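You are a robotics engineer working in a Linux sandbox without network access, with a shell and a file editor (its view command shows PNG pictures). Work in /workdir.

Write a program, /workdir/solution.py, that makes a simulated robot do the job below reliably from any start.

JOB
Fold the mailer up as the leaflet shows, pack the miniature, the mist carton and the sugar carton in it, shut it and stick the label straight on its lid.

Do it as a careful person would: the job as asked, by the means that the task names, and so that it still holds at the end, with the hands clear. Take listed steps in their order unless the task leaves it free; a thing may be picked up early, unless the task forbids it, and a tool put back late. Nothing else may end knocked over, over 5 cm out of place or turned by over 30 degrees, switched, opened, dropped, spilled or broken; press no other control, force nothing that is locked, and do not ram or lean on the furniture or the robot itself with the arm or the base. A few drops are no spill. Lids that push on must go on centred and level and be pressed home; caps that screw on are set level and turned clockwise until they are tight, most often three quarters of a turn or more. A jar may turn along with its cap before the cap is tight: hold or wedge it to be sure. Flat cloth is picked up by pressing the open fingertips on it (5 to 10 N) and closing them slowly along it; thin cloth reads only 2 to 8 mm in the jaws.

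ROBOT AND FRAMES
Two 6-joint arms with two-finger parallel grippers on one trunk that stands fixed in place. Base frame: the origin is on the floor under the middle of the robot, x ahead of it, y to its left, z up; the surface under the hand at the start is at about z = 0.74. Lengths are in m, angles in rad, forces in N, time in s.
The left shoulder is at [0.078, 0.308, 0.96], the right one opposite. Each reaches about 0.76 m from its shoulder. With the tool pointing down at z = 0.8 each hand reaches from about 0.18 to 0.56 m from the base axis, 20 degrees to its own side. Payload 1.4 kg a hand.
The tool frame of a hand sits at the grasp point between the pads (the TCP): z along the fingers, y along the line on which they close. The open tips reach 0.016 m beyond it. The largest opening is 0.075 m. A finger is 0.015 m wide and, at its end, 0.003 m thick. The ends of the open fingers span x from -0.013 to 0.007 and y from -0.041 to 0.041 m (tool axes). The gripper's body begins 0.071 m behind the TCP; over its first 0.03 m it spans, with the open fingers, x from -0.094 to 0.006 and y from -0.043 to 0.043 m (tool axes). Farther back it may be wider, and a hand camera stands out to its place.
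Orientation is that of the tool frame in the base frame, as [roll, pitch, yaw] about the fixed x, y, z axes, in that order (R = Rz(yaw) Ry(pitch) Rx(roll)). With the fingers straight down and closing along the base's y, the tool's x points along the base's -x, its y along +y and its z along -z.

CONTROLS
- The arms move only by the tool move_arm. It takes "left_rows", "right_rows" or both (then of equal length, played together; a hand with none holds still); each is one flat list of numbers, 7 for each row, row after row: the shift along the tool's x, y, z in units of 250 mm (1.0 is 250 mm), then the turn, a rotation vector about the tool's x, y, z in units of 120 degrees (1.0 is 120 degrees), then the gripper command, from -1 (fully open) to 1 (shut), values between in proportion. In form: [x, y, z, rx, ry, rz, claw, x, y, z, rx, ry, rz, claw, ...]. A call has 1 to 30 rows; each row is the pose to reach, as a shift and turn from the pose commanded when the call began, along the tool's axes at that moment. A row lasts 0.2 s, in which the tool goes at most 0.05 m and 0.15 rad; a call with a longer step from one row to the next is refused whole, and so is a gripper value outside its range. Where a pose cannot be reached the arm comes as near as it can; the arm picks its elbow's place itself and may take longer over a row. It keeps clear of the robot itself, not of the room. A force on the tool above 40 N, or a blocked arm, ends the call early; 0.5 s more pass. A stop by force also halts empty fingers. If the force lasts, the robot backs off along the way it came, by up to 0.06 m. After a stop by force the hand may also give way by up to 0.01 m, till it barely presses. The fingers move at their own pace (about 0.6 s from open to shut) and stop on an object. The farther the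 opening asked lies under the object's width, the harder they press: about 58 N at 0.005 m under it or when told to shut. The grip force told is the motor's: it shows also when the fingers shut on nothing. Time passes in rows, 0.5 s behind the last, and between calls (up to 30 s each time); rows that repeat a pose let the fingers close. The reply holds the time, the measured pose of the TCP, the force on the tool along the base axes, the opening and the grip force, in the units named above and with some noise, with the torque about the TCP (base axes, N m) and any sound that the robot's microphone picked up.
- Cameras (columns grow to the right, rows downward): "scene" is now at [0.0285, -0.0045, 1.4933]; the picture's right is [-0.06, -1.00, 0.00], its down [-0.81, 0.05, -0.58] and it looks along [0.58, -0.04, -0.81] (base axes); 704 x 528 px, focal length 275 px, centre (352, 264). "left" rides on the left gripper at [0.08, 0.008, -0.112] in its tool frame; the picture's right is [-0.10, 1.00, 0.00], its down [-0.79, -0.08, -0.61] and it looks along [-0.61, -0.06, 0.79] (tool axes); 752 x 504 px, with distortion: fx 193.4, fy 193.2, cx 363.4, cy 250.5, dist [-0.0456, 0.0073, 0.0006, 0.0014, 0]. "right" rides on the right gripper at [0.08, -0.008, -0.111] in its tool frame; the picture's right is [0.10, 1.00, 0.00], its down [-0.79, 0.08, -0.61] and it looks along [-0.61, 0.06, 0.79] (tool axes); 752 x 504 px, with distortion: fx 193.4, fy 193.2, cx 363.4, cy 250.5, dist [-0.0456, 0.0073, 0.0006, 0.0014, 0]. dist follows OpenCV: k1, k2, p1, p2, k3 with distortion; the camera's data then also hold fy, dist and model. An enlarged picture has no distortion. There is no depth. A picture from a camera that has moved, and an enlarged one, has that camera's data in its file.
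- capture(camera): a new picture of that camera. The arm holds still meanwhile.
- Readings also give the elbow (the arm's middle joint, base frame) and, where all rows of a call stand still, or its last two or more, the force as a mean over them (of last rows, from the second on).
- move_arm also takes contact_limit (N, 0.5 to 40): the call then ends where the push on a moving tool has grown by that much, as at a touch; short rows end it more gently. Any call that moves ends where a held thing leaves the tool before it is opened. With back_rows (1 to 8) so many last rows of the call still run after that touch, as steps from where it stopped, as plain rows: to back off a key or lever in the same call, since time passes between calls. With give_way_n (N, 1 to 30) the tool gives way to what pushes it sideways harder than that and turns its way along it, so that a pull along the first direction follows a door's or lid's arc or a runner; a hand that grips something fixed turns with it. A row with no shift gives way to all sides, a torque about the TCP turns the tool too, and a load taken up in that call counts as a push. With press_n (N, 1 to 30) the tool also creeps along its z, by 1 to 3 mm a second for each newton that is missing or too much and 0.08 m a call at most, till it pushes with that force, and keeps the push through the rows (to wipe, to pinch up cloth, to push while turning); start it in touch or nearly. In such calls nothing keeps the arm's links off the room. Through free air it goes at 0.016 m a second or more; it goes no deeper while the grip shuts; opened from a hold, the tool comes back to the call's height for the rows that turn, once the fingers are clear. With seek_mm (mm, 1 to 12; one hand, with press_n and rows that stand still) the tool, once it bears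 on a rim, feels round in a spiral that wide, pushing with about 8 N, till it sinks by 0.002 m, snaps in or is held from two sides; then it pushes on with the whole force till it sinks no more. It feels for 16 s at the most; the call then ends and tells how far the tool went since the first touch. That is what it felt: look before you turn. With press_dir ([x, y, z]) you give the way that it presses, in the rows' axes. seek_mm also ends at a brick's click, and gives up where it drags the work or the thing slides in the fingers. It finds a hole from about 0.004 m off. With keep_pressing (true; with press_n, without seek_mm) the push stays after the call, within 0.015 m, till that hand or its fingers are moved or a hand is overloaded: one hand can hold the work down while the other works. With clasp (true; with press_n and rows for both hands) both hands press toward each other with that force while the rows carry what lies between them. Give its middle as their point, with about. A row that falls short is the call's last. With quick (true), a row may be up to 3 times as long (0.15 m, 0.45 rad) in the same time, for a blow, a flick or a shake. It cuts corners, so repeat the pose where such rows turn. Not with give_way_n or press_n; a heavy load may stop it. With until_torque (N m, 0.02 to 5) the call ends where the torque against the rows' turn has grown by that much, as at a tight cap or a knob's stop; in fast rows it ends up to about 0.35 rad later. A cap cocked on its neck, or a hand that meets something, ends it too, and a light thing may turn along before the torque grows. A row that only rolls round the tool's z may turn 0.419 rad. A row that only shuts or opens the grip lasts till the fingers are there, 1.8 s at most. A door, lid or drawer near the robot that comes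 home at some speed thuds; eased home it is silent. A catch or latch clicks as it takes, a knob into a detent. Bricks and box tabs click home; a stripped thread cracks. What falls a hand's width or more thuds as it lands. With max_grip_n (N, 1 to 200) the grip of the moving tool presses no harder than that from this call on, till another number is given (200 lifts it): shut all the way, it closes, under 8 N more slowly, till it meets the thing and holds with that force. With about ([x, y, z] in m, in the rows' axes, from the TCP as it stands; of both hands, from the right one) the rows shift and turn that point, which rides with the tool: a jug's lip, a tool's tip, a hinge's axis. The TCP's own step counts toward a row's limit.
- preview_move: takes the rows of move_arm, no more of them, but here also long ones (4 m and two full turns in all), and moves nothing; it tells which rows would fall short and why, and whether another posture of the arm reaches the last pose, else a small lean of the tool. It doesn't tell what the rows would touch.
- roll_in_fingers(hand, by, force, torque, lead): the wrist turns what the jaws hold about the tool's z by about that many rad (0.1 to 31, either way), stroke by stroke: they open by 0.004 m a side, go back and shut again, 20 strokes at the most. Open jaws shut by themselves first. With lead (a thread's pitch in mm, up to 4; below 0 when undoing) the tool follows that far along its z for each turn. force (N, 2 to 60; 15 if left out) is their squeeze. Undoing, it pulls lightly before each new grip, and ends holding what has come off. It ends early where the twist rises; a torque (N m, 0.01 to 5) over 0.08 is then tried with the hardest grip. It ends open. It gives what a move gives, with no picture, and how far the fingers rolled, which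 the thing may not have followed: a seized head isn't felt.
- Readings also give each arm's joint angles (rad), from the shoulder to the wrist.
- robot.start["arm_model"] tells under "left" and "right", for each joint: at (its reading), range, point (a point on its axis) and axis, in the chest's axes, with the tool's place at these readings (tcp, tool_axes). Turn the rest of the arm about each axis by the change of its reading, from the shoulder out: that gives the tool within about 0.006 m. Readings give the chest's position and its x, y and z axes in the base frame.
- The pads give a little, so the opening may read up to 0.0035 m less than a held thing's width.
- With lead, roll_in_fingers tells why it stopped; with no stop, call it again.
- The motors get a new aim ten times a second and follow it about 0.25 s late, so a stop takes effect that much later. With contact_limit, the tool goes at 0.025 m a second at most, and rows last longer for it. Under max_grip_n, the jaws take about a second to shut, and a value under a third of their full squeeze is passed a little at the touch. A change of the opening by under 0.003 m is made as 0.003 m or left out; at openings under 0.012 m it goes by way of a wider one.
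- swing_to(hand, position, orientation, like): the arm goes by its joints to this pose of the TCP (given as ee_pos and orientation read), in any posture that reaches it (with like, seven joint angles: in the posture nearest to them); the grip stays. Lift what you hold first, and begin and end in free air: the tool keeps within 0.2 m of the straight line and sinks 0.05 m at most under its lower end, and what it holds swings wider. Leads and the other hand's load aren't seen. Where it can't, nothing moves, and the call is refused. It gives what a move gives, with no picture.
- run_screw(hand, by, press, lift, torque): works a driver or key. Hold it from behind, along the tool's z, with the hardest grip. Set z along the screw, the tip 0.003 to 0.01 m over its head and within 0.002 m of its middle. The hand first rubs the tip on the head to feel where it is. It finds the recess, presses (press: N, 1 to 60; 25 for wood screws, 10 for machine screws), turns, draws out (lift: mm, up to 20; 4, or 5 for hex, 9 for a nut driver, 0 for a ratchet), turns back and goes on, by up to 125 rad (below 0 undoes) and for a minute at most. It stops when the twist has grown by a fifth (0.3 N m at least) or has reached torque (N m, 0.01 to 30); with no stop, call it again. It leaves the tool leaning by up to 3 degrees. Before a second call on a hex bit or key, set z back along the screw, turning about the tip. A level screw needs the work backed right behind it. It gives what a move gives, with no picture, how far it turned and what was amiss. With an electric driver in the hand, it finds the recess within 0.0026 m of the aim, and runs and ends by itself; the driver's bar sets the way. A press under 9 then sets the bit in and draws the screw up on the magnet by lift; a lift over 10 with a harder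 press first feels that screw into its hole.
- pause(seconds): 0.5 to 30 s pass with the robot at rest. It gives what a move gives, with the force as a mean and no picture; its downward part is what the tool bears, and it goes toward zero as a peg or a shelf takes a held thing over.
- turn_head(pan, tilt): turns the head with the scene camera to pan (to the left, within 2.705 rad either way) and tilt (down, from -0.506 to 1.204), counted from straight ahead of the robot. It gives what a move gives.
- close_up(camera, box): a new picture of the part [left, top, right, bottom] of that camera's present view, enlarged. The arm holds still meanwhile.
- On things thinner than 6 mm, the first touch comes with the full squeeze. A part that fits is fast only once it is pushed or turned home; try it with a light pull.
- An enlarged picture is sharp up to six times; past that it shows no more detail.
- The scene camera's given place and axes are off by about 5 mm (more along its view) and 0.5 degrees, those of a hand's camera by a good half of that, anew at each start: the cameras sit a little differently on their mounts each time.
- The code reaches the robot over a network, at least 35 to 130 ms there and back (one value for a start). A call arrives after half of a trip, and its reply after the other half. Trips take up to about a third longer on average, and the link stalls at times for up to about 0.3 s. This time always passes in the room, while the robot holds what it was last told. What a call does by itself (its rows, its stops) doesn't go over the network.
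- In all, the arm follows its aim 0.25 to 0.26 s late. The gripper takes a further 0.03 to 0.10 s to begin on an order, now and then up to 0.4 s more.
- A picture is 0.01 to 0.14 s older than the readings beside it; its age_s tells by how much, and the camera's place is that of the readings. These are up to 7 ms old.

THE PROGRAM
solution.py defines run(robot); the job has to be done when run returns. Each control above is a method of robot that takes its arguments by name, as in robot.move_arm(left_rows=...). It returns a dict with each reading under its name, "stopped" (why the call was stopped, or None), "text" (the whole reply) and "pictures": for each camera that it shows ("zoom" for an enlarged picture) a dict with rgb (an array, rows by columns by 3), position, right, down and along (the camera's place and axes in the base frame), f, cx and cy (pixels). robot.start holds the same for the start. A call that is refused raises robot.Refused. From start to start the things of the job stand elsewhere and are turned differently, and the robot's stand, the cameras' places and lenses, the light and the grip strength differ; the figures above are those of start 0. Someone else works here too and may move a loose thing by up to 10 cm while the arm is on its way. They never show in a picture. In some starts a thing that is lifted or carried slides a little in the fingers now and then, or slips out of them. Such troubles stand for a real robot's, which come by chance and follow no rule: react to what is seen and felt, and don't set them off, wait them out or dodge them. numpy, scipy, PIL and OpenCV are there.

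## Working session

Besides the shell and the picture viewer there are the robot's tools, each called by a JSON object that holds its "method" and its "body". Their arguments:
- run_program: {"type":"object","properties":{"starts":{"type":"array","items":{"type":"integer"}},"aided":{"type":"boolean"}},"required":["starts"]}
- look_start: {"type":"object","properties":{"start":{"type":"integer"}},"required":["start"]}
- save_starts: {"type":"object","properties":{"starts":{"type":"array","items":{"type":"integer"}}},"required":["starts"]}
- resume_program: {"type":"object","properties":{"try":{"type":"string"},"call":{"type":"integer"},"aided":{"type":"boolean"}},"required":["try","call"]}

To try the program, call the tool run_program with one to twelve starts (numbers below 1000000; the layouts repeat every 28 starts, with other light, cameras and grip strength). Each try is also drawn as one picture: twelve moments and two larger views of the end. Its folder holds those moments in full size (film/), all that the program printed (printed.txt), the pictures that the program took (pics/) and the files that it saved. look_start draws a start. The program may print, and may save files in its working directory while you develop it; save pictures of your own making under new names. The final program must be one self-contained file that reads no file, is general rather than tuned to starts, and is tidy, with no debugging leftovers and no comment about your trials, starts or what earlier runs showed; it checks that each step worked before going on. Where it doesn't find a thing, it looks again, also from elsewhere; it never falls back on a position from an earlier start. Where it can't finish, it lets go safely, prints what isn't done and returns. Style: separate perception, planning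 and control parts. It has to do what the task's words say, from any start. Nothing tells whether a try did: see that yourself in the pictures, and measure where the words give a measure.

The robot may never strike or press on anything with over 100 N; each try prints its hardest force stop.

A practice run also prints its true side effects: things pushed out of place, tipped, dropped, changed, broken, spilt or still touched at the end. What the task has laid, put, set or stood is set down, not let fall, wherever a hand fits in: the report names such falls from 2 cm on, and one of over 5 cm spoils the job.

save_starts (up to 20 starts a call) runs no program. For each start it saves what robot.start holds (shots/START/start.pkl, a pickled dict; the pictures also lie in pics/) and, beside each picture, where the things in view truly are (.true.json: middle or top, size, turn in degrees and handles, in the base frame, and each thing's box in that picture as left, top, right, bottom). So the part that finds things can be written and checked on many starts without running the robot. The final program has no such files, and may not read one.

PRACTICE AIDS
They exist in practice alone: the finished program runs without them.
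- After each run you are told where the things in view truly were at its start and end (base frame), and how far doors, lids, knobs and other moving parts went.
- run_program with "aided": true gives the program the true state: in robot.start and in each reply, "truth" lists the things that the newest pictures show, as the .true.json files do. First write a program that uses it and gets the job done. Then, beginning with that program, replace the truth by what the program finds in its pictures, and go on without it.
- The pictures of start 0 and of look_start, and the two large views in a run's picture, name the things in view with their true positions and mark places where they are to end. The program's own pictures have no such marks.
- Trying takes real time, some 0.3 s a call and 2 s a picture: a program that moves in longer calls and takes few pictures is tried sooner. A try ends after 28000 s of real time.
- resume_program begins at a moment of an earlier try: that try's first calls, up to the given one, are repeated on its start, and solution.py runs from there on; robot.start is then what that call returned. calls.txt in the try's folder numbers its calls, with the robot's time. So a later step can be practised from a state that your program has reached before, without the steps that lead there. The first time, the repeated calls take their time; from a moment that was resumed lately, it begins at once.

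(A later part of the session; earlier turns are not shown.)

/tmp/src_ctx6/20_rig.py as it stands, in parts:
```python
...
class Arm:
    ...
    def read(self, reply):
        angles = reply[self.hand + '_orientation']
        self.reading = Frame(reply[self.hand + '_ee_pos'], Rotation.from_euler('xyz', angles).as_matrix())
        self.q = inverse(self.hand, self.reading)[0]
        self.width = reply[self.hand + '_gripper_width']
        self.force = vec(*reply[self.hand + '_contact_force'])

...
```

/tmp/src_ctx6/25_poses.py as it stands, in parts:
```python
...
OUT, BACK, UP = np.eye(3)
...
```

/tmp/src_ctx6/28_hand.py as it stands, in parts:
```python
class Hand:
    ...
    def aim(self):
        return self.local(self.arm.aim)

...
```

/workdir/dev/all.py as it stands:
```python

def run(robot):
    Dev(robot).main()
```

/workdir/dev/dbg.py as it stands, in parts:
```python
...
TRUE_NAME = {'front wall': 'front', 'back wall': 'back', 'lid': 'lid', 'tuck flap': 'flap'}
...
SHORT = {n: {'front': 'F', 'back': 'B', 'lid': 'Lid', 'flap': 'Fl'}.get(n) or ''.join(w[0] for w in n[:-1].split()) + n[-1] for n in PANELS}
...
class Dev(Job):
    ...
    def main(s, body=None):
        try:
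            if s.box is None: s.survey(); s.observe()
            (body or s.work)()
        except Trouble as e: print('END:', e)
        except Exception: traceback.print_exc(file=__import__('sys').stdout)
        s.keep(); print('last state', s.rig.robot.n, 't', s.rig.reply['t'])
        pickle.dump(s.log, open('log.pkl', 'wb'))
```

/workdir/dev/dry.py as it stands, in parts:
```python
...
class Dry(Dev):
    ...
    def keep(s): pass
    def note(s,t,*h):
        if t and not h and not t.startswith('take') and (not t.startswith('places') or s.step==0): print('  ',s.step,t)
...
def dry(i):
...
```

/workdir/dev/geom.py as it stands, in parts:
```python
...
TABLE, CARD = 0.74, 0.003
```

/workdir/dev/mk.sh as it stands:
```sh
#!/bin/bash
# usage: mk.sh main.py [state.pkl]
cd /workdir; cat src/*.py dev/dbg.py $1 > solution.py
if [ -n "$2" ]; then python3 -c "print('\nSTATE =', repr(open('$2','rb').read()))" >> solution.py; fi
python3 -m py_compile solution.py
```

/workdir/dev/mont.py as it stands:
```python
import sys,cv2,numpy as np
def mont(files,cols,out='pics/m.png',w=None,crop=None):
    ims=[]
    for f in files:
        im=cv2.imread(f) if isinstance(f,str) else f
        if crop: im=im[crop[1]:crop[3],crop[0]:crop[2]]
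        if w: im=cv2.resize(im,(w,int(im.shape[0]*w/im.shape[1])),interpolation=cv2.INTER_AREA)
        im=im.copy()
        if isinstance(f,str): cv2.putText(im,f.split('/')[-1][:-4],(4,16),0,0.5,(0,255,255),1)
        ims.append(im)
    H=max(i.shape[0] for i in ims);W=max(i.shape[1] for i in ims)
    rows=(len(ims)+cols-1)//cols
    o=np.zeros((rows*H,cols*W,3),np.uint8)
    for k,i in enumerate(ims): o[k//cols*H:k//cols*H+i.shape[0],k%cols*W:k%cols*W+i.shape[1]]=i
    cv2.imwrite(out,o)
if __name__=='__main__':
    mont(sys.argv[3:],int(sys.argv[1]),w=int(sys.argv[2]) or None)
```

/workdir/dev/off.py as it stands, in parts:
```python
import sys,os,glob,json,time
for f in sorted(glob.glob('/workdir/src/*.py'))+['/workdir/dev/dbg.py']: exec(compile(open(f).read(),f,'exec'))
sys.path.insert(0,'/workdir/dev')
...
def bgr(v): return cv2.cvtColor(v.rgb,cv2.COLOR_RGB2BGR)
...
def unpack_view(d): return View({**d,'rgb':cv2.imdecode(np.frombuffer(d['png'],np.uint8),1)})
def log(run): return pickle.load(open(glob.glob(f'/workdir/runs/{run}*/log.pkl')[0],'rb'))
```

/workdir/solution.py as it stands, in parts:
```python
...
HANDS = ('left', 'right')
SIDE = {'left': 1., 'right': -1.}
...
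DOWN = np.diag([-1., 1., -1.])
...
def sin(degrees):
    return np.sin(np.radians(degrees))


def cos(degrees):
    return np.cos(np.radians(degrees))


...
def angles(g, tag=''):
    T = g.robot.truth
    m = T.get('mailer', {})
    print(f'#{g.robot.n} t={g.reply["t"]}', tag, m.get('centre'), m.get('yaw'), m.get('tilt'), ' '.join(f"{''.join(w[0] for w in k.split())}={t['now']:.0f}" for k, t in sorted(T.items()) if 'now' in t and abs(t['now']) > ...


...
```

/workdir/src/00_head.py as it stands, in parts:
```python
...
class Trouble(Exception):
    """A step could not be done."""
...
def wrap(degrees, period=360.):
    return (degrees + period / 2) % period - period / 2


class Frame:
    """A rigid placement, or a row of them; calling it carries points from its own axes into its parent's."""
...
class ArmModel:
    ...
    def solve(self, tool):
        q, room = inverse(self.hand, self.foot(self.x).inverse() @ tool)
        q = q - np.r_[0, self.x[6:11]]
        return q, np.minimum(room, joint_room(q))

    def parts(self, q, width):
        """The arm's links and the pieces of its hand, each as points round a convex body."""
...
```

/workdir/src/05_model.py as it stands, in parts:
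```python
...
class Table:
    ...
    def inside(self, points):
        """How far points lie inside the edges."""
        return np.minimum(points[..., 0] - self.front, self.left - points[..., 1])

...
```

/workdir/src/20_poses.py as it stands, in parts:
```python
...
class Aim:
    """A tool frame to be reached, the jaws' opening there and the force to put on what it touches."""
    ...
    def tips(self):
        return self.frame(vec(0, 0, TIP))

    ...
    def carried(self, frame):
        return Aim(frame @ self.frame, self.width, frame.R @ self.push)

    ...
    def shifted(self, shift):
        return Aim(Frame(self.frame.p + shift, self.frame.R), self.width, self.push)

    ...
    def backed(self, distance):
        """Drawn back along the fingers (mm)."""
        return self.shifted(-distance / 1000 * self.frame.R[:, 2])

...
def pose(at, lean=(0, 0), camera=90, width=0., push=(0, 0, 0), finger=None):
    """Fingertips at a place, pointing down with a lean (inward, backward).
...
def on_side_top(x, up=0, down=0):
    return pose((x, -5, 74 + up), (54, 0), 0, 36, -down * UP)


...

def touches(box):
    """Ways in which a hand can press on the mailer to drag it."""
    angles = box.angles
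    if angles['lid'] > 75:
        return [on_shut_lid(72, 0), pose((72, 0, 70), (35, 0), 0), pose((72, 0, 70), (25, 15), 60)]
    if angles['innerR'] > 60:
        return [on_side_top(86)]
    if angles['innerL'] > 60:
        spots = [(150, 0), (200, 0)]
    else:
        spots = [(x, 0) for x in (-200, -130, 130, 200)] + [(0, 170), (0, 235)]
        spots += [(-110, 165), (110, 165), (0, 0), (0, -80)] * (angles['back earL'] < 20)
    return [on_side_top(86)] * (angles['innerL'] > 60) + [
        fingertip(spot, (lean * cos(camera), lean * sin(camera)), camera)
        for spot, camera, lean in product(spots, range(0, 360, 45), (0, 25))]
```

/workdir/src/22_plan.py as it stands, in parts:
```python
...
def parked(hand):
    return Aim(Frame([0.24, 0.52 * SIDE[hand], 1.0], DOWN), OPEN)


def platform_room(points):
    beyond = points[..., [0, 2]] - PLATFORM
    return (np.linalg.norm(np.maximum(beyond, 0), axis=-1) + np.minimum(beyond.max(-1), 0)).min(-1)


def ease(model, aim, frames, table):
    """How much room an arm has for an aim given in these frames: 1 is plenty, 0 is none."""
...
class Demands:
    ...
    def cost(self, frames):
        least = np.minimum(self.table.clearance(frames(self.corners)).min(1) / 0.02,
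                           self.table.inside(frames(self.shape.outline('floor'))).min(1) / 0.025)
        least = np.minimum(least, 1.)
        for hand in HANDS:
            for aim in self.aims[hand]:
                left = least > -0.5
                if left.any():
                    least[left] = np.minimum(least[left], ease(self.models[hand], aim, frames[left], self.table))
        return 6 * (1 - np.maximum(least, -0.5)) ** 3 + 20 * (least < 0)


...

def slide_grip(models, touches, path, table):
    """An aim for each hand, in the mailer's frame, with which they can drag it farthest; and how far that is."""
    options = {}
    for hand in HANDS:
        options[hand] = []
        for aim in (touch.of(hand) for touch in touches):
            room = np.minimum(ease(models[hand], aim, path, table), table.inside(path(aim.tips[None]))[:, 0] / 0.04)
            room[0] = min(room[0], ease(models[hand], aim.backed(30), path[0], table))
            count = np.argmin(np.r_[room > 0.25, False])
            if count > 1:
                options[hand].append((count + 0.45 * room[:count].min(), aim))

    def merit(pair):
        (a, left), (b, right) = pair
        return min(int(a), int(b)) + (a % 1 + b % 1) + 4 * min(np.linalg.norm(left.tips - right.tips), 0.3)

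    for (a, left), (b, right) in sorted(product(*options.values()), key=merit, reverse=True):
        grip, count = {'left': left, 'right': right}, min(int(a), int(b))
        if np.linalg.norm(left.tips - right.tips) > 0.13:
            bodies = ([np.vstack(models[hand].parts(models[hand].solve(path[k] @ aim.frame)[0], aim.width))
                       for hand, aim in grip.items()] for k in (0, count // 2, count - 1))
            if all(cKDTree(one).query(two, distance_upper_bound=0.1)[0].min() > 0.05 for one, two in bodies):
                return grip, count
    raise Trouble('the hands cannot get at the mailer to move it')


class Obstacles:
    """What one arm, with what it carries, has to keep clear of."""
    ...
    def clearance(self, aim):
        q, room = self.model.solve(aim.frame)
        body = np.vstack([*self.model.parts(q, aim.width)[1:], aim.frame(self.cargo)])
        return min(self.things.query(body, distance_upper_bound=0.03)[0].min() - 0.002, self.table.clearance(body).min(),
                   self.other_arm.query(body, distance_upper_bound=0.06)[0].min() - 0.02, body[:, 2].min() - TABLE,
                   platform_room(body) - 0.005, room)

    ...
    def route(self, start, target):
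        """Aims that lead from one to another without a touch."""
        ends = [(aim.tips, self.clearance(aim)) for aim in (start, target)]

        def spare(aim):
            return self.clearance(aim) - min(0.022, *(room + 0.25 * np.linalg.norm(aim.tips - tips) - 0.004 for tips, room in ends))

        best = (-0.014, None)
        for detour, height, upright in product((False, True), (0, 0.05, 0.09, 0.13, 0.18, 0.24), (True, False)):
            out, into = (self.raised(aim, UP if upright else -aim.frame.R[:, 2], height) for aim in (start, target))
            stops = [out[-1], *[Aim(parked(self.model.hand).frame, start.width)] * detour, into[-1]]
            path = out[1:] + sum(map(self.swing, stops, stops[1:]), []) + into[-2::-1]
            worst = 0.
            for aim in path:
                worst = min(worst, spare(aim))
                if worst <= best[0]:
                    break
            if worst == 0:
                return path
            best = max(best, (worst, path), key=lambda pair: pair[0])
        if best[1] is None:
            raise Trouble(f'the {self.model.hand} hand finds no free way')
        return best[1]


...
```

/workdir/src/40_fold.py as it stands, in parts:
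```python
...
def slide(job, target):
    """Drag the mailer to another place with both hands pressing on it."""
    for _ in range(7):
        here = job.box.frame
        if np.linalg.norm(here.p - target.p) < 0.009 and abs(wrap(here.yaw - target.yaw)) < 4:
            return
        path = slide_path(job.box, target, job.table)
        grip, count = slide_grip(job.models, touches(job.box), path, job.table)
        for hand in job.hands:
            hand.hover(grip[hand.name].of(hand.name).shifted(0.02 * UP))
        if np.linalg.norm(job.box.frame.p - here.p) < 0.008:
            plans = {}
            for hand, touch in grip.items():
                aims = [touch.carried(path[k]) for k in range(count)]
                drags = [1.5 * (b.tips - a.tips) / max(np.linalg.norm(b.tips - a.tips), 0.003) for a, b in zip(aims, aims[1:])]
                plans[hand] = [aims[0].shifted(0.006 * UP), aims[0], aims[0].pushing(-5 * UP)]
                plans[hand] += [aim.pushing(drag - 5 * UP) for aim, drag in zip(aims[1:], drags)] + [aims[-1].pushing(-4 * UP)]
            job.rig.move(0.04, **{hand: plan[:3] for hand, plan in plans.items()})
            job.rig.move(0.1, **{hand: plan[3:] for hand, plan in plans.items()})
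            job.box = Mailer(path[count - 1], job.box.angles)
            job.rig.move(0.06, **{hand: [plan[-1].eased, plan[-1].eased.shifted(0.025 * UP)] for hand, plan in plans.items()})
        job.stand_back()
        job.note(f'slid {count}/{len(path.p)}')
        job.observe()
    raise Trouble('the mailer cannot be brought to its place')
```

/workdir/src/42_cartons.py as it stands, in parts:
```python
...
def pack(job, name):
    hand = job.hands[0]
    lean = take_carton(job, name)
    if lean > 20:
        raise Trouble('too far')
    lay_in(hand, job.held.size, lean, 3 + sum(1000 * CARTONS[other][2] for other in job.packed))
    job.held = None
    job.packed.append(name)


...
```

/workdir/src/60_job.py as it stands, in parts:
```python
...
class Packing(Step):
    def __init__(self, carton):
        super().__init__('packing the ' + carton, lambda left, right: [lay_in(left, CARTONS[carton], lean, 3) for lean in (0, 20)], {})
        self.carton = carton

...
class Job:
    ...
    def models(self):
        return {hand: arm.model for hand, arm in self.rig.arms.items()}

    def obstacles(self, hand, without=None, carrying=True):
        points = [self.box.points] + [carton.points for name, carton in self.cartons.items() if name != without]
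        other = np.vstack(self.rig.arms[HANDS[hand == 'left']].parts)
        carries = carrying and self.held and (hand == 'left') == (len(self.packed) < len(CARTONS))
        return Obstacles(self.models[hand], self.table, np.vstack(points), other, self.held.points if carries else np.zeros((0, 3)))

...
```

```bash
cd /workdir && python - <<'EOF'
s=open('src/22_plan.py').read()
s=s.replace('''        return 6 * (1 - np.maximum(least, -0.5)) ** 3 + 20 * (least < 0)
''','''        askew = ((frames.p[:, 0] - 0.41) / 0.15) ** 2 + (wrap(frames.yaw + 90) / 70) ** 2
        return 6 * (1 - np.maximum(least, -0.5)) ** 3 + 20 * (least < 0) + askew
''')
s=s.replace('''def slide_grip(models, touches, path, table):''','''def slide_grip(obstacles, touches, path):''')
s=s.replace('''    options = {}
    for hand in HANDS:
        options[hand] = []
        for aim in''','''    options, models = {hand: [] for hand in HANDS}, {hand: obstacles[hand].model for hand in HANDS}
    for hand in HANDS:
        table = obstacles[hand].table
        for aim in''')
s=s.replace('''            room[0] = min(room[0], ease(models[hand], aim.backed(30), path[0], table))
            count = np.argmin(np.r_[room > 0.25, False])
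            if count > 1:
''','''            count = np.argmin(np.r_[room > 0.25, False])
            if count > 1 and obstacles[hand].clearance(aim.carried(path[0]).shifted(0.02 * UP)) > 0.011:
''')
s=s.replace('''        if best[1] is None:
            raise Trouble(f'the {self.model.hand} hand finds no free way')''','''        if best[1] is None:
            if globals().get('WHY'): WHY(self, start, target)  # DEV
            raise Trouble(f'the {self.model.hand} hand finds no free way')''')
open('src/22_plan.py','w').write(s)
s=open('src/40_fold.py').read()
s=s.replace("slide_grip(job.models, touches(job.box), path, job.table)","slide_grip({hand: job.obstacles(hand) for hand in HANDS}, touches(job.box), path)")
open('src/40_fold.py','w').write(s)
s=open('src/20_poses.py').read()
a=s.index('def touches(box):')
s=s[:a]+'''def touches(box):
    """Ways in which a hand can press on the mailer to drag it: on flat card, on a side wall or on the shut lid."""
    def ways(spots, cameras, leans):
        return [pose(spot, (lean * cos(camera), lean * sin(camera)), camera) for spot, camera, lean in product(spots, cameras, leans)]

    if box.angles['lid'] > 75:
        return ways([(72, 0, 70)], (-40, 0, 40), (25, 40))
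    on_walls = [on_side_top(86)] + ways([(88, -5, 71)], (-40, 0, 40), (25, 40))
    if box.angles['innerR'] > 60:
        return on_walls
    if box.angles['innerL'] > 60:
        return on_walls + ways([(150, 0, 3), (200, 0, 3)], range(0, 360, 45), (0, 25))
    spots = [(-200, 0), (-130, 0), (0, 0), (130, 0), (200, 0), (0, 170), (0, 235), (-110, 165), (110, 165)]
    return ways([(*spot, 3) for spot in spots], range(0, 360, 45), (0, 25))
'''
open('src/20_poses.py','w').write(s)
s=open('src/42_cartons.py').read()
s=s.replace("""    if lean > 20:
        raise Trouble('too far')
""","")
open('src/42_cartons.py','w').write(s)
s=open('src/60_job.py').read()
s=s.replace("for lean in (0, 20)], {})","for lean in (0, 38)], {})")
open('src/60_job.py','w').write(s)
open('dev/dbg.py','a').write('''

def WHY(o, *aims):
    for a in aims:
        q, room = o.model.solve(a.frame); body = np.vstack([*o.model.parts(q, a.width)[1:], a.frame(o.cargo)])
        print('   why', a.tips, 'q', q.round(2), 'room %.2f things %.3f table %.3f other %.3f z %.3f plat %.3f' % (room, o.things.query(body)[0].min(), o.table.clearance(body).min(), o.other_arm.query(body)[0].min(), body[:, 2].min() - TABLE, platform_room(body)))
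''')
EOF
(python dev/dry.py 11 13 > /tmp/d1.txt 2>&1 & python dev/dry.py 15 16 > /tmp/d2.txt 2>&1; wait; cat /tmp/d1.txt /tmp/d2.txt | cut -c1-330)
```

```text
START 11 40 22
   0 places 390,-60,-80:0.0 415,-60,-90:0.0 415,-60,-90:0.0 415,-60,-90:0.0 415,-60,-90:0.0 415,-60,-90:0.0 403,80,-80:0.0 403,80,-80:0.0 403,80,-80:0.0 403,80,-80:0.0 403,80,-80:0.1 403,80,-90:0.0 403,80,-90:0.0 403,60,-80:0.0 403,60,-80:0.0
   0 aside mist carton [0.275 0.37  0.74 ] 120
   why [ 0.5176 -0.0047  0.768 ] q [ 0.68  1.4   0.31  1.39  1.55 -1.96] room 0.01 things 0.027 table 0.069 other 0.032 z 0.028 plat 0.163
   why [0.24  0.52  0.984] q [-0.76  0.12  1.6   1.37  1.58 -0.78] room 0.12 things 0.235 table 0.249 other 0.409 z 0.244 plat 0.147
the left back ear: the left hand finds no free way
   why [ 0.5176 -0.0047  0.768 ] q [ 0.68  1.4   0.31  1.39  1.55 -1.96] room 0.01 things 0.027 table 0.069 other 0.028 z 0.028 plat 0.163
   why [0.24  0.52  0.984] q [-0.76  0.12  1.6   1.37  1.58 -0.78] room 0.12 things 0.235 table 0.249 other 0.390 z 0.244 plat 0.147
END the left hand finds no free way
sim 43 calls 40 cpu 3
START 13 40 22
   0 places 415,-20,-90:0.0 415,-20,-90:0.0 415,-20,-90:0.0 415,-20,-90:0.0 415,-20,-90:0.0 440,-60,-100:0.1 415,80,-80:0.0 415,80,-80:0.0 415,80,-80:0.0 415,80,-80:0.0 415,80,-80:0.1 403,-0,-90:0.1 403,-0,-90:0.0 403,-0,-90:0.0 403,-0,-90:0.8
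   0 aside sugar carton [0.425 0.31  0.74 ] 180
   0 aside miniature [0.47 0.4  0.74] 180
   0 slid 11/32
   0 slid 20/20
   5 slid 8/8
   6 slid 14/14
   11 slid 9/9
sim 878 calls 598 cpu 8
START 15 40 22
   0 places 428,-20,-80:0.0 428,-60,-90:0.0 428,-60,-90:0.0 428,-60,-90:0.0 428,-60,-90:0.0 428,-60,-90:0.0 415,100,-90:0.0 415,100,-90:0.0 415,100,-90:0.0 415,100,-90:0.0 403,-0,-90:0.4 403,-0,-90:0.1 403,-0,-90:0.0 403,-0,-90:0.0 403,-0,-90:0.5
   0 slid 5/5
   1 slid 8/8
   5 aside miniature [0.455 0.355 0.74 ] 180
   6 slid 12/12
   10 slid 9/9
sim 838 calls 568 cpu 8
START 16 40 22
   0 places 378,-60,-90:0.1 390,-60,-90:0.0 390,-60,-90:0.0 390,-60,-80:0.0 390,-60,-80:0.0 390,-60,-80:0.0 403,80,-90:0.0 403,80,-90:0.0 403,80,-90:0.0 403,80,-90:0.0 378,-0,-90:0.0 378,-0,-90:0.1 415,-20,-90:0.0 415,-20,-90:0.0 415,-20,-90:0.0
   0 aside miniature [0.26  0.295 0.74 ] 90
   0 aside sugar carton [0.35  0.385 0.74 ] 150
   0 slid 11/11
   why [0.24  0.52  0.984] q [-0.75  0.2   1.52  1.44  1.56 -0.77] room 0.10 things 0.250 table 0.263 other 0.525 z 0.244 plat 0.147
   why [0.4535 0.0583 0.7683] q [0.44 1.06 1.02 1.02 1.41 0.43] room 0.51 things 0.025 table 0.032 other 0.130 z 0.025 plat 0.200
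the left back ear: the left hand finds no free way
END the left back ear is not done
sim 82 calls 64 cpu 3
```

```bash
cd /workdir && python - <<'EOF'
s=open('src/22_plan.py').read()
s=s.replace("platform_room(body) - 0.005, room)","platform_room(body) - 0.005, 20 * room)")
s=s.replace('''        for detour, height, upright in product((False, True), (0, 0.05, 0.09, 0.13, 0.18, 0.24), (True, False)):''','''        detours = [[]] + [[Aim(Frame([x, y * SIDE[self.model.hand], z], DOWN), start.width)]
                          for x, y, z in ((0.3, 0.3, 0.93), (0.27, 0.2, 0.97), (0.24, 0.5, 0.97))]
        for detour, height, upright in product(detours, (0, 0.05, 0.09, 0.13, 0.18, 0.24), (True, False)):''')
s=s.replace("stops = [out[-1], *[Aim(parked(self.model.hand).frame, start.width)] * detour, into[-1]]","stops = [out[-1], *detour, into[-1]]")
s=s.replace('''            room = np.minimum(ease(models[hand], aim, path, table), table.inside(path(aim.tips[None]))[:, 0] / 0.04)
''','''            room = np.min([ease(models[hand], aim, path, table), ease(models[hand], aim.shifted(0.025 * UP), path, table),
                           table.inside(path(aim.tips[None]))[:, 0] / 0.04], 0)
''')
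open('src/22_plan.py','w').write(s)
EOF
(python dev/dry.py 11 6 > /tmp/d1.txt 2>&1 & python dev/dry.py 16 4 > /tmp/d2.txt 2>&1; wait; cat /tmp/d1.txt /tmp/d2.txt | grep -v places| cut -c1-330)
```

```text
START 11 40 22
   0 aside mist carton [0.275 0.37  0.74 ] 120
   0 slid 17/33
   0 slid 18/19
   0 slid 5/5
   1 slid 7/7
   5 aside sugar carton [0.35 0.25 0.74] -90
   6 slid 12/12
   11 slid 5/5
   13 slid 6/6
sim 945 calls 640 cpu 10
START 6 33 22
   1 slid 6/6
   5 aside miniature [0.29 0.37 0.74] 90
   5 slid 10/10
   6 aside mist carton [0.395 0.49  0.74 ] -150
   6 slid 15/15
   11 slid 7/7
   13 slid 9/9
sim 879 calls 604 cpu 8
START 16 40 22
   0 aside miniature [0.26  0.295 0.74 ] 90
   0 aside sugar carton [0.35  0.385 0.74 ] 150
   0 slid 11/11
   1 slid 4/4
   3 slid 6/6
   6 slid 12/12
   10 slid 8/8
   12 slid 6/6
sim 904 calls 620 cpu 9
START 4 40 22
   0 aside mist carton [0.56  0.205 0.74 ] -150
   0 slid 6/6
   5 aside miniature [0.47 0.4  0.74] 180
   6 slid 6/6
   13 slid 6/6
sim 813 calls 570 cpu 7
```

```bash
cd /workdir && cat >> dev/dbg.py <<'EOF'


if 'sys' not in globals():
    import builtins
    def print(*a, **k):
        with open('out.txt', 'a') as f: builtins.print(*a, file=f)
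        if str(a[0]).startswith(('END', 'last', 'Traceback')): builtins.print(*a)
EOF
sed -i "s/except Exception: traceback.print_exc(file=__import__('sys').stdout)/except Exception: print(traceback.format_exc())/" dev/dbg.py; dev/mk.sh dev/all.py
```

```text
(no output)
```

{"method": "run_program", "body": {"starts": [0,4,11,13], "aided": true}}

```text
start 0: the program ran to its end; ended at 296 s after 242 calls; force stops 0; side effects: none; picture: runs/063_start0/film.png
truly, at the start (base frame, m): mailer middle [0.472, -0.188, 0.741], turned -115.0 degrees; miniature middle [0.372, 0.128, 0.75], turned 23.0 degrees; mailer inside top [0.476, -0.19, 0.743], turned -115.0 degrees; mist carton middle [0.47, 0.213, 0.748], turned -78.0 degrees; sugar carton middle [0.559, 0.101, 0.748], turned -76.0 degrees; label middle [0.55, -0.471, 0.815], turned -84.0 degrees; mailer right front ear middle [0.354, -0.254, 0.741], turned to -0.0 degrees (shut 90.0, open 0.0); mailer right outer wall middle [0.418, -0.303, 0.741], turned to -0.0 degrees (shut 90.0, open 0.0); mailer right wall top middle [0.402, -0.336, 0.741], turned to -0.0 degrees (shut 90.0, open 0.0); mailer right inner wall middle [0.387, -0.368, 0.741], turned to -0.0 degrees (shut 90.0, open 0.0); mailer front wall middle [0.4, -0.154, 0.741], turned to 0.0 degrees (shut 90.0, open 0.0); mailer right back ear middle [0.496, -0.321, 0.741], turned to 0.0 degrees (shut 90.0, open 0.0); mailer back wall middle [0.544, -0.222, 0.741], turned to -0.0 degrees (shut 90.0, open 0.0); mailer right lid wing middle [0.569, -0.351, 0.741], turned to 0.0 degrees (shut 90.0, open 0.0); mailer left front ear middle [0.448, -0.055, 0.741], turned to -0.0 degrees (shut 90.0, open 0.0); mailer lid middle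 [0.615, -0.256, 0.741], turned to -0.0 degrees (shut 90.0, open 0.0)
truly, at the end (base frame, m): mailer middle [0.397, -0.058, 0.742], turned -92.0 degrees; miniature middle [0.336, 0.239, 0.75], turned 1.0 degrees; mailer inside top [0.401, -0.058, 0.743], turned -92.0 degrees; mist carton middle [0.47, 0.218, 0.748], turned -80.0 degrees; sugar carton middle [0.558, 0.332, 0.748], turned -90.0 degrees; label middle [0.55, -0.471, 0.815], turned -84.0 degrees; mailer right inner wall middle [0.39, -0.258, 0.742], turned to 0.0 degrees (shut 90.0, open 0.0); mailer right wall top middle [0.391, -0.222, 0.742], turned to -0.0 degrees (shut 90.0, open 0.0); label feeder middle [0.6, -0.466, 0.777], turned -84.0 degrees; mailer right front ear middle [0.315, -0.166, 0.742], turned to 0.0 degrees (shut 90.0, open 0.0); mailer right outer wall middle [0.392, -0.185, 0.742], turned to 0.0 degrees (shut 90.0, open 0.0)
truly, parts that move: mailer right front ear turns from 90 (shut) to 0 (open) degrees: -0 at the start, -0 to -0 on the way, 0 at the end; mailer right outer wall turns from 90 (shut) to 0 (open) degrees: -0 at the start, -0 to -0 on the way, 0 at the end; mailer right wall top turns from 90 (shut) to 0 (open) degrees: -0 at the start, -0 to 0.1 on the way, -0 at the end; mailer right inner wall turns from 90 (shut) to 0 (open) degrees: -0 at the start, -0 to -0 on the way, 0 at the end; mailer front wall turns from 90 (shut) to 0 (open) degrees: 0 at the start, 0 to 0 on the way, 0 at the end; mailer right back ear turns from 90 (shut) to 0 (open) degrees: 0 at the start, 0 to 0 on the way, 0 at the end; mailer back wall turns from 90 (shut) to 0 (open) degrees: -0 at the start, -0 to -0 on the way, 0 at the end; mailer right lid wing turns from 90 (shut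) to 0 (open) degrees: 0 at the start, 0 to 0 on the way, 0 at the end
END: the left back ear is not done
last state 242 t 296.5

start 4: the program ran to its end; ended at 319 s after 234 calls; force stops 0; side effects: none; picture: runs/063_start4/film.png
truly, at the start (base frame, m): mailer middle [0.42, -0.05, 0.741], turned -95.0 degrees; miniature middle [0.465, 0.323, 0.75], turned -29.0 degrees; mailer inside top [0.424, -0.051, 0.743], turned -95.0 degrees; mist carton middle [0.565, 0.154, 0.748], turned 82.0 degrees; sugar carton middle [0.587, 0.311, 0.748], turned 28.0 degrees; label middle [0.551, -0.352, 0.815], turned -90.0 degrees; mailer right front ear middle [0.332, -0.153, 0.741], turned to -0.0 degrees (shut 90.0, open 0.0); mailer front wall middle [0.341, -0.043, 0.741], turned to -0.0 degrees (shut 90.0, open 0.0); mailer right outer wall middle [0.409, -0.177, 0.741], turned to -0.0 degrees (shut 90.0, open 0.0); mailer right wall top middle [0.406, -0.213, 0.741], turned to -0.0 degrees (shut 90.0, open 0.0); mailer right inner wall middle [0.402, -0.249, 0.741], turned to -0.0 degrees (shut 90.0, open 0.0); mailer right back ear middle [0.489, -0.167, 0.741], turned to 0.0 degrees (shut 90.0, open 0.0); mailer left front ear middle [0.352, 0.067, 0.741], turned to -0.0 degrees (shut 90.0, open 0.0); mailer back wall middle [0.5, -0.058, 0.741], turned to -0.0 degrees (shut 90.0, open 0.0); mailer left outer wall middle [0.432, 0.076, 0.741], turned to -0.0 degrees (shut 90.0, open 0.0); mailer right lid wing middle [0.568, -0.17, 0.741], turned to 0.0 degrees (shut 90.0, open 0.0)
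truly, at the end (base frame, m): mailer middle [0.439, -0.021, 0.741], turned -98.0 degrees; miniature middle [0.465, 0.323, 0.75], turned -29.0 degrees; mailer inside top [0.443, -0.021, 0.743], turned -98.0 degrees; mist carton middle [0.558, 0.212, 0.748], turned -144.0 degrees; sugar carton middle [0.587, 0.311, 0.748], turned 28.0 degrees; label middle [0.551, -0.352, 0.815], turned -90.0 degrees; mailer right inner wall middle [0.412, -0.219, 0.742], turned to 0.0 degrees (shut 90.0, open 0.0)
truly, parts that move: mailer right front ear turns from 90 (shut) to 0 (open) degrees: -0 at the start, -0 to -0 on the way, 0 at the end; mailer front wall turns from 90 (shut) to 0 (open) degrees: -0 at the start, -0 to 67 on the way, 35.4 at the end; mailer right outer wall turns from 90 (shut) to 0 (open) degrees: -0 at the start, -0 to 1.7 on the way, 0.2 at the end; mailer right wall top turns from 90 (shut) to 0 (open) degrees: -0 at the start, -0 to -0 on the way, -0 at the end; mailer right inner wall turns from 90 (shut) to 0 (open) degrees: -0 at the start, -0 to -0 on the way, 0 at the end; mailer right back ear turns from 90 (shut) to 0 (open) degrees: 0 at the start, 0 to 1.6 on the way, 1.4 at the end; mailer left front ear turns from 90 (shut) to 0 (open) degrees: -0 at the start, -0 to 35.4 on the way, 17.9 at the end; mailer back wall turns from 90 (shut) to 0 (open) degrees: -0 at the start, -0 to 0.1 on the way, 0 at the end
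END: the left front ear is not done
last state 234 t 318.5

start 11: the program ran to its end; ended at 156 s after 132 calls; force stops 1, the hardest at 40 N; side effects: none; picture: runs/063_start11/film.png
truly, at the start (base frame, m): mailer middle [0.357, -0.059, 0.741], turned 57.0 degrees; miniature middle [0.247, 0.242, 0.75], turned 112.0 degrees; mailer inside top [0.354, -0.057, 0.743], turned 57.0 degrees; mist carton middle [0.348, 0.162, 0.748], turned -57.0 degrees; sugar carton middle [0.371, 0.279, 0.748], turned -129.0 degrees; label middle [0.27, -0.424, 0.815], turned -57.0 degrees; mailer right lid wing middle [0.283, 0.116, 0.741], turned to 0.0 degrees (shut 90.0, open 0.0); mailer right back ear middle [0.352, 0.076, 0.741], turned to 0.0 degrees (shut 90.0, open 0.0); mailer lid middle [0.224, 0.027, 0.741], turned to -0.0 degrees (shut 90.0, open 0.0); mailer right outer wall middle [0.426, 0.047, 0.741], turned to -0.0 degrees (shut 90.0, open 0.0); mailer right wall top middle [0.447, 0.078, 0.741], turned to -0.0 degrees (shut 90.0, open 0.0); mailer back wall middle [0.29, -0.015, 0.741], turned to -0.0 degrees (shut 90.0, open 0.0); mailer tuck flap middle [0.162, 0.068, 0.741], turned to -0.0 degrees (shut 90.0, open 0.0); mailer right inner wall middle [0.466, 0.108, 0.741], turned to -0.0 degrees (shut 90.0, open 0.0); mailer left back ear middle [0.231, -0.109, 0.741], turned to 0.0 degrees (shut 90.0, open 0.0); mailer left outer wall middle [0.288, -0.166, 0.741], turned to -0.0 degrees (shut 90.0, open 0.0)
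truly, at the end (base frame, m): mailer middle [0.373, -0.136, 0.741], turned 13.0 degrees; miniature middle [0.247, 0.242, 0.75], turned 112.0 degrees; mailer inside top [0.372, -0.132, 0.743], turned 13.0 degrees; mist carton middle [0.276, 0.361, 0.748], turned -60.0 degrees; sugar carton middle [0.371, 0.279, 0.748], turned -129.0 degrees; label middle [0.27, -0.424, 0.815], turned -57.0 degrees; label feeder middle [0.312, -0.396, 0.777], turned -57.0 degrees; mailer left front ear middle [0.283, -0.238, 0.742], turned to 0.0 degrees (shut 90.0, open 0.0); mailer front wall middle [0.391, -0.214, 0.742], turned to 0.0 degrees (shut 90.0, open 0.0); mailer left inner wall middle [0.178, -0.182, 0.742], turned to 0.0 degrees (shut 90.0, open 0.0); mailer left wall top middle [0.213, -0.174, 0.742], turned to 0.0 degrees (shut 90.0, open 0.0)
truly, parts that move: mailer right lid wing turns from 90 (shut) to 0 (open) degrees: 0 at the start, -0.2 to 0 on the way, -0.1 at the end; mailer right back ear turns from 90 (shut) to 0 (open) degrees: 0 at the start, 0 to 0 on the way, 0 at the end; mailer lid turns from 90 (shut) to 0 (open) degrees: -0 at the start, -0 to 0.2 on the way, 0.2 at the end; mailer right outer wall turns from 90 (shut) to 0 (open) degrees: -0 at the start, -0 to -0 on the way, 0 at the end; mailer right wall top turns from 90 (shut) to 0 (open) degrees: -0 at the start, -0 to -0 on the way, -0 at the end; mailer back wall turns from 90 (shut) to 0 (open) degrees: -0 at the start, -0 to -0 on the way, 0 at the end; mailer tuck flap turns from 90 (shut) to 0 (open) degrees: -0 at the start, -0 to -0 on the way, 0 at the end; mailer right inner wall turns from 90 (shut) to 0 (open) degrees: -0 at the start, -0 to -0 on the way, 0 at the end
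END: the left back ear is not done
last state 132 t 156.1

start 13: the program ran to its end; ended at 332 s after 253 calls; force stops 0; side effects: none; picture: runs/063_start13/film.png
truly, at the start (base frame, m): mailer middle [0.528, -0.081, 0.741], turned 136.0 degrees; miniature middle [0.613, 0.236, 0.75], turned -25.0 degrees; mailer inside top [0.525, -0.084, 0.743], turned 136.0 degrees; mist carton middle [0.6, 0.396, 0.748], turned 134.0 degrees; sugar carton middle [0.415, 0.289, 0.748], turned -25.0 degrees; label middle [0.441, -0.363, 0.815], turned -94.0 degrees; mailer right lid wing middle [0.341, -0.119, 0.741], turned to 0.0 degrees (shut 90.0, open 0.0); mailer right back ear middle [0.394, -0.06, 0.741], turned to 0.0 degrees (shut 90.0, open 0.0); mailer lid middle [0.417, -0.194, 0.741], turned to -0.0 degrees (shut 90.0, open 0.0); mailer tuck flap middle [0.364, -0.247, 0.741], turned to -0.0 degrees (shut 90.0, open 0.0); mailer right inner wall middle [0.385, 0.059, 0.741], turned to -0.0 degrees (shut 90.0, open 0.0); mailer back wall middle [0.471, -0.138, 0.741], turned to -0.0 degrees (shut 90.0, open 0.0); mailer right outer wall middle [0.437, 0.008, 0.741], turned to -0.0 degrees (shut 90.0, open 0.0); mailer right wall top middle [0.411, 0.034, 0.741], turned to -0.0 degrees (shut 90.0, open 0.0); mailer left lid wing middle [0.493, -0.268, 0.741], turned to 0.0 degrees (shut 90.0, open 0.0); mailer right front ear middle [0.504, 0.052, 0.741], turned to -0.0 degrees (shut 90.0, open 0.0)
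truly, at the end (base frame, m): mailer middle [0.42, -0.01, 0.742], turned -93.0 degrees; miniature middle [0.478, 0.465, 0.75], turned -29.0 degrees; mailer inside top [0.424, -0.01, 0.743], turned -93.0 degrees; mist carton middle [0.6, 0.396, 0.748], turned 134.0 degrees; sugar carton middle [0.421, 0.363, 0.748], turned 1.0 degrees; label middle [0.441, -0.363, 0.815], turned -94.0 degrees; label feeder middle [0.491, -0.367, 0.777], turned -94.0 degrees; mailer right inner wall middle [0.409, -0.21, 0.742], turned to 0.0 degrees (shut 90.0, open 0.0)
truly, parts that move: mailer right lid wing turns from 90 (shut) to 0 (open) degrees: 0 at the start, 0 to 0.2 on the way, 0.2 at the end; mailer right back ear turns from 90 (shut) to 0 (open) degrees: 0 at the start, 0 to 0.1 on the way, 0.1 at the end; mailer lid turns from 90 (shut) to 0 (open) degrees: -0 at the start, -0 to -0 on the way, -0 at the end; mailer tuck flap turns from 90 (shut) to 0 (open) degrees: -0 at the start, -0 to -0 on the way, 0 at the end; mailer right inner wall turns from 90 (shut) to 0 (open) degrees: -0 at the start, -0 to 0.1 on the way, 0 at the end; mailer back wall turns from 90 (shut) to 0 (open) degrees: -0 at the start, -0 to -0 on the way, -0 at the end; mailer right outer wall turns from 90 (shut) to 0 (open) degrees: -0 at the start, -0 to -0 on the way, 0 at the end; mailer right wall top turns from 90 (shut) to 0 (open) degrees: -0 at the start, -0.1 to 0.1 on the way, -0 at the end
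END: the left back ear is not done
last state 253 t 332.3
```

```bash
cd /workdir; for s in 0 4 11 13; do echo "--- $s"; cut -c1-150 runs/063_start$s/out.txt; done
```

```text
--- 0
#35 calibrated left [0.8, 0.5, 0.3, 0.3, 0.3, 0.4, 0.4]
#64 calibrated right [0.4, 0.3, 0.4, 0.2, 0.4, 0.3, 0.5, 0.4, 0.3]
== 0 the left back ear state65 t=80
#65 places 390,-60,-90:0.0 428,-100,-90:0.0 428,-100,-90:0.0 428,-100,-90:0.0 428,-100,-90:0.0 428,-100,-90:0.0 390,-0,-90:0.0 390,-0,-90:0.0 390,-0,-
#69 take miniature lean 0 [-0. -2.  0.]
#95 aside miniature [0.335 0.235 0.74 ] 180
#99 take sugar carton lean 20 [1. 1. 0.]
#125 aside sugar carton [0.56  0.325 0.74 ] 90
#141 slid 16/16
 142 obs |54,60,-25
#158 slid 12/12
 159 obs |16,27,-10
#175 slid 7/7
 176 obs |7,14,-5
#192 slid 5/5
 193 obs |5,9,-4
#209 slid 5/5
 210 obs |4,7,-3
 228 edge L(e -1,-1,1 L -5,0,-3 w40) 
 231 lifted L(e 3,-1,-7 L -4,-1,1 w40) beL=22 
the left back ear: the left hand cannot reach [ 0.475 -0.006  0.789]
 238 obs beL=11 
END: the left back ear is not done
last state 242 t 296.5
--- 4
#38 calibrated left [0.7, 0.3, 0.5, 0.3, 0.2, 0.3, 0.5, 0.2]
#69 calibrated right [0.5, 0.6, 0.4, 0.5, 0.2, 0.3, 0.5, 0.4, 0.3]
== 0 the left back ear state70 t=93
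#70 places 428,-20,-90:0.0 428,-20,-90:0.0 428,-20,-90:0.0 428,-20,-90:0.0 428,-20,-90:0.0 428,-20,-90:1.0 403,20,-90:0.0 403,20,-90:0.0 403,20,-90:0.
#74 take mist carton lean 0 [ -0. -12.   0.]
#96 aside mist carton [0.56  0.205 0.74 ] -150
#112 slid 6/6
 113 obs |11,-3,-3
#129 slid 5/5
 130 obs |5,-2,-2
 148 edge L(e -4,0,1 L -5,-0,-1 w40) 
 151 lifted L(e -0,0,-6 L -4,-1,2 w40) beL=24 
 156 168 L(e 3,-6,-7 L -1,0,-1 w40) beL=6 
 168 obs beL=92 
== 1 the front wall state168 t=222
 171 obs beL=6 
 184 edge L(e -2,-1,1 L -5,-0,-1 w41) 
 187 lifted L(e -18,0,1 L -1,0,1 w41) feL=8 
 190 ear set L(e 1,-1,1 L -0,0,-1 w41) 
 195 under L(e 6,-1,-1 L -6,0,-4 w30) 
 200 33 L(e 2,-2,4 L -0,2,1 w3) F=29 feL=35 oL=-6 iL=3 |-0,1,-1 t2
 204 wall set L(e -0,-1,1 L 2,0,1 w30) F=13 feL=18 oL=0 iL=0 
 215 155 L(e 24,-34,-29 L -2,11,-18 w30) F=67 |-3,11,-7
 227 obs F=86 feL=0 |-2,11,-7
== 2 the left front ear state227 t=308
#231 take mist carton lean 0 [-11.   9.   0.]
the left front ear: the left hand cannot reach [0.572 0.208 0.781]
 232 obs F=35 feL=18 
END: the left front ear is not done
last state 234 t 318.5
--- 11
#33 calibrated left [0.7, 0.3, 0.3, 0.2, 0.3, 0.4, 0.5]
#61 calibrated right [1.3, 0.3, 0.3, 0.5, 0.2, 0.4, 0.6, 0.2]
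== 0 the left back ear state62 t=71
#62 places 390,-60,-80:0.0 415,-60,-90:0.0 415,-60,-90:0.0 415,-60,-90:0.0 415,-60,-90:0.0 415,-60,-90:0.0 403,80,-80:0.0 403,80,-80:0.0 403,80,-80:0.
#66 take mist carton lean 0 [-1. -0.  0.]
#92 aside mist carton [0.275 0.37  0.74 ] 120
#108 slid 16/33
 109 obs |11,14,45
#119 STOP stopped in row 13 (left hand): the force on the tool passed its limit at 40 N (the readings are from after the
the left back ear: a move was stopped (stopped in row 13 (left hand): the force on the tool passed its limit at 40 N (the readings are from after the 
 128 obs |-4,-33,-25
END: the left back ear is not done
last state 132 t 156.1
--- 13
#35 calibrated left [0.5, 0.4, 0.2, 0.5, 0.2, 0.3, 0.4]
#64 calibrated right [0.2, 0.4, 0.3, 0.2, 0.4, 0.2, 0.3, 0.7, 0.4]
== 0 the left back ear state65 t=83
#65 places 415,-20,-90:0.0 415,-60,-90:0.0 415,-60,-90:0.0 415,-60,-90:0.0 415,-60,-90:0.0 415,-60,-90:0.2 415,80,-80:0.0 415,80,-80:0.0 415,80,-80:0.
#69 take sugar carton lean 0 [ 2. -2.  0.]
#95 aside sugar carton [0.425 0.355 0.74 ] 180
#99 take miniature lean 20 [-1. -3.  0.]
#125 aside miniature [0.485 0.46  0.74 ] 150
#143 slid 11/32
 144 obs |-54,33,-24
#164 slid 26/26
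 165 obs |-29,72,-69
#183 slid 17/17
 184 obs |-30,38,-40
#200 slid 11/11
 201 obs |-13,30,-23
#217 slid 9/9
 218 obs |-5,15,-9
#234 slid 6/6
 235 obs |-1,8,-5
#251 slid 5/5
 252 obs |-1,7,-4
the left back ear: the mailer cannot be brought to its place
END: the left back ear is not done
last state 253 t 332.3
```

```bash
cd /workdir && cat > /tmp/i.py <<'EOF'
exec(open('/workdir/dev/off.py').read())
L=log('063_start4')
for e in L[-14:]: print(e['n'],e['tag'],len(e['T']),[SHORT.get(TRUE_NAME.get(k),k[:5]) for k in e['T']])
ims=[bgr(unpack_view(e['view'])) for e in L if e['n'] in (151,156,168,187,204,215,227,232)]
mont(ims,4,w=400)
EOF
python /tmp/i.py; sed -n 108,122p runs/063_start11/calls.txt | cut -c1-200
```

```text
148 edge 16 ['maile', 'minia', 'insid', 'mist ', 'sugar', 'label', 'beL', 'oL', 'tL', 'oR', 'F', 'wL', 'B', 'feR', 'beR', 'iL']
151 lifted 16 ['maile', 'minia', 'insid', 'mist ', 'sugar', 'label', 'beL', 'oL', 'oR', 'F', 'tL', 'B', 'wL', 'feR', 'beR', 'iL']
156 168 16 ['maile', 'minia', 'insid', 'mist ', 'sugar', 'label', 'B', 'beL', 'oR', 'F', 'oL', 'feR', 'beR', 'Lid', 'wL', 'tR']
168 observe 7 ['maile', 'minia', 'insid', 'mist ', 'sugar', 'label', 'iR']
171 observe 16 ['maile', 'minia', 'insid', 'mist ', 'sugar', 'label', 'B', 'oR', 'beR', 'F', 'tR', 'feR', 'Lid', 'wR', 'iR', 'beL']
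184 edge 16 ['maile', 'minia', 'insid', 'mist ', 'sugar', 'label', 'feL', 'oL', 'oR', 'B', 'beR', 'tL', 'F', 'feR', 'tR', 'iL']
187 lifted 16 ['maile', 'minia', 'insid', 'mist ', 'sugar', 'label', 'feL', 'oR', 'B', 'beR', 'oL', 'F', 'feR', 'tR', 'tL', 'iL']
190 ear set 16 ['maile', 'minia', 'insid', 'mist ', 'sugar', 'label', 'feL', 'oR', 'oL', 'B', 'beR', 'tL', 'iL', 'F', 'feR', 'tR']
195 under 16 ['maile', 'minia', 'insid', 'mist ', 'sugar', 'label', 'feL', 'oR', 'oL', 'B', 'beR', 'tL', 'iL', 'F', 'feR', 'tR']
200 33 16 ['maile', 'minia', 'insid', 'mist ', 'sugar', 'label', 'feL', 'oL', 'oR', 'B', 'beR', 'tL', 'F', 'feR', 'iL', 'tR']
204 wall set 16 ['maile', 'minia', 'insid', 'mist ', 'sugar', 'label', 'feL', 'oR', 'B', 'beR', 'tL', 'oL', 'iL', 'F', 'feR', 'tR']
215 155 16 ['maile', 'minia', 'insid', 'mist ', 'sugar', 'label', 'feL', 'F', 'oR', 'oL', 'B', 'beR', 'feR', 'tL', 'tR', 'beL']
227 observe 7 ['maile', 'minia', 'insid', 'mist ', 'sugar', 'label', 'iR']
232 observe 16 ['maile', 'minia', 'insid', 'mist ', 'sugar', 'label', 'iL', 'tL', 'beL', 'oL', 'wL', 'feL', 'leafl', 'B', 'Lid', 'F']
108 125.5 s move_arm
109 125.5 s close_up
110 126.2 s preview_move
111 132.0 s move_arm
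112 132.1 s close_up
113 132.2 s preview_move
114 135.7 s move_arm
115 135.8 s close_up
116 135.9 s preview_move
117 137.4 s move_arm
118 137.5 s preview_move
119 140.6 s move_arm
120 140.7 s preview_move
121 141.8 s move_arm
122 141.9 s preview_move
```

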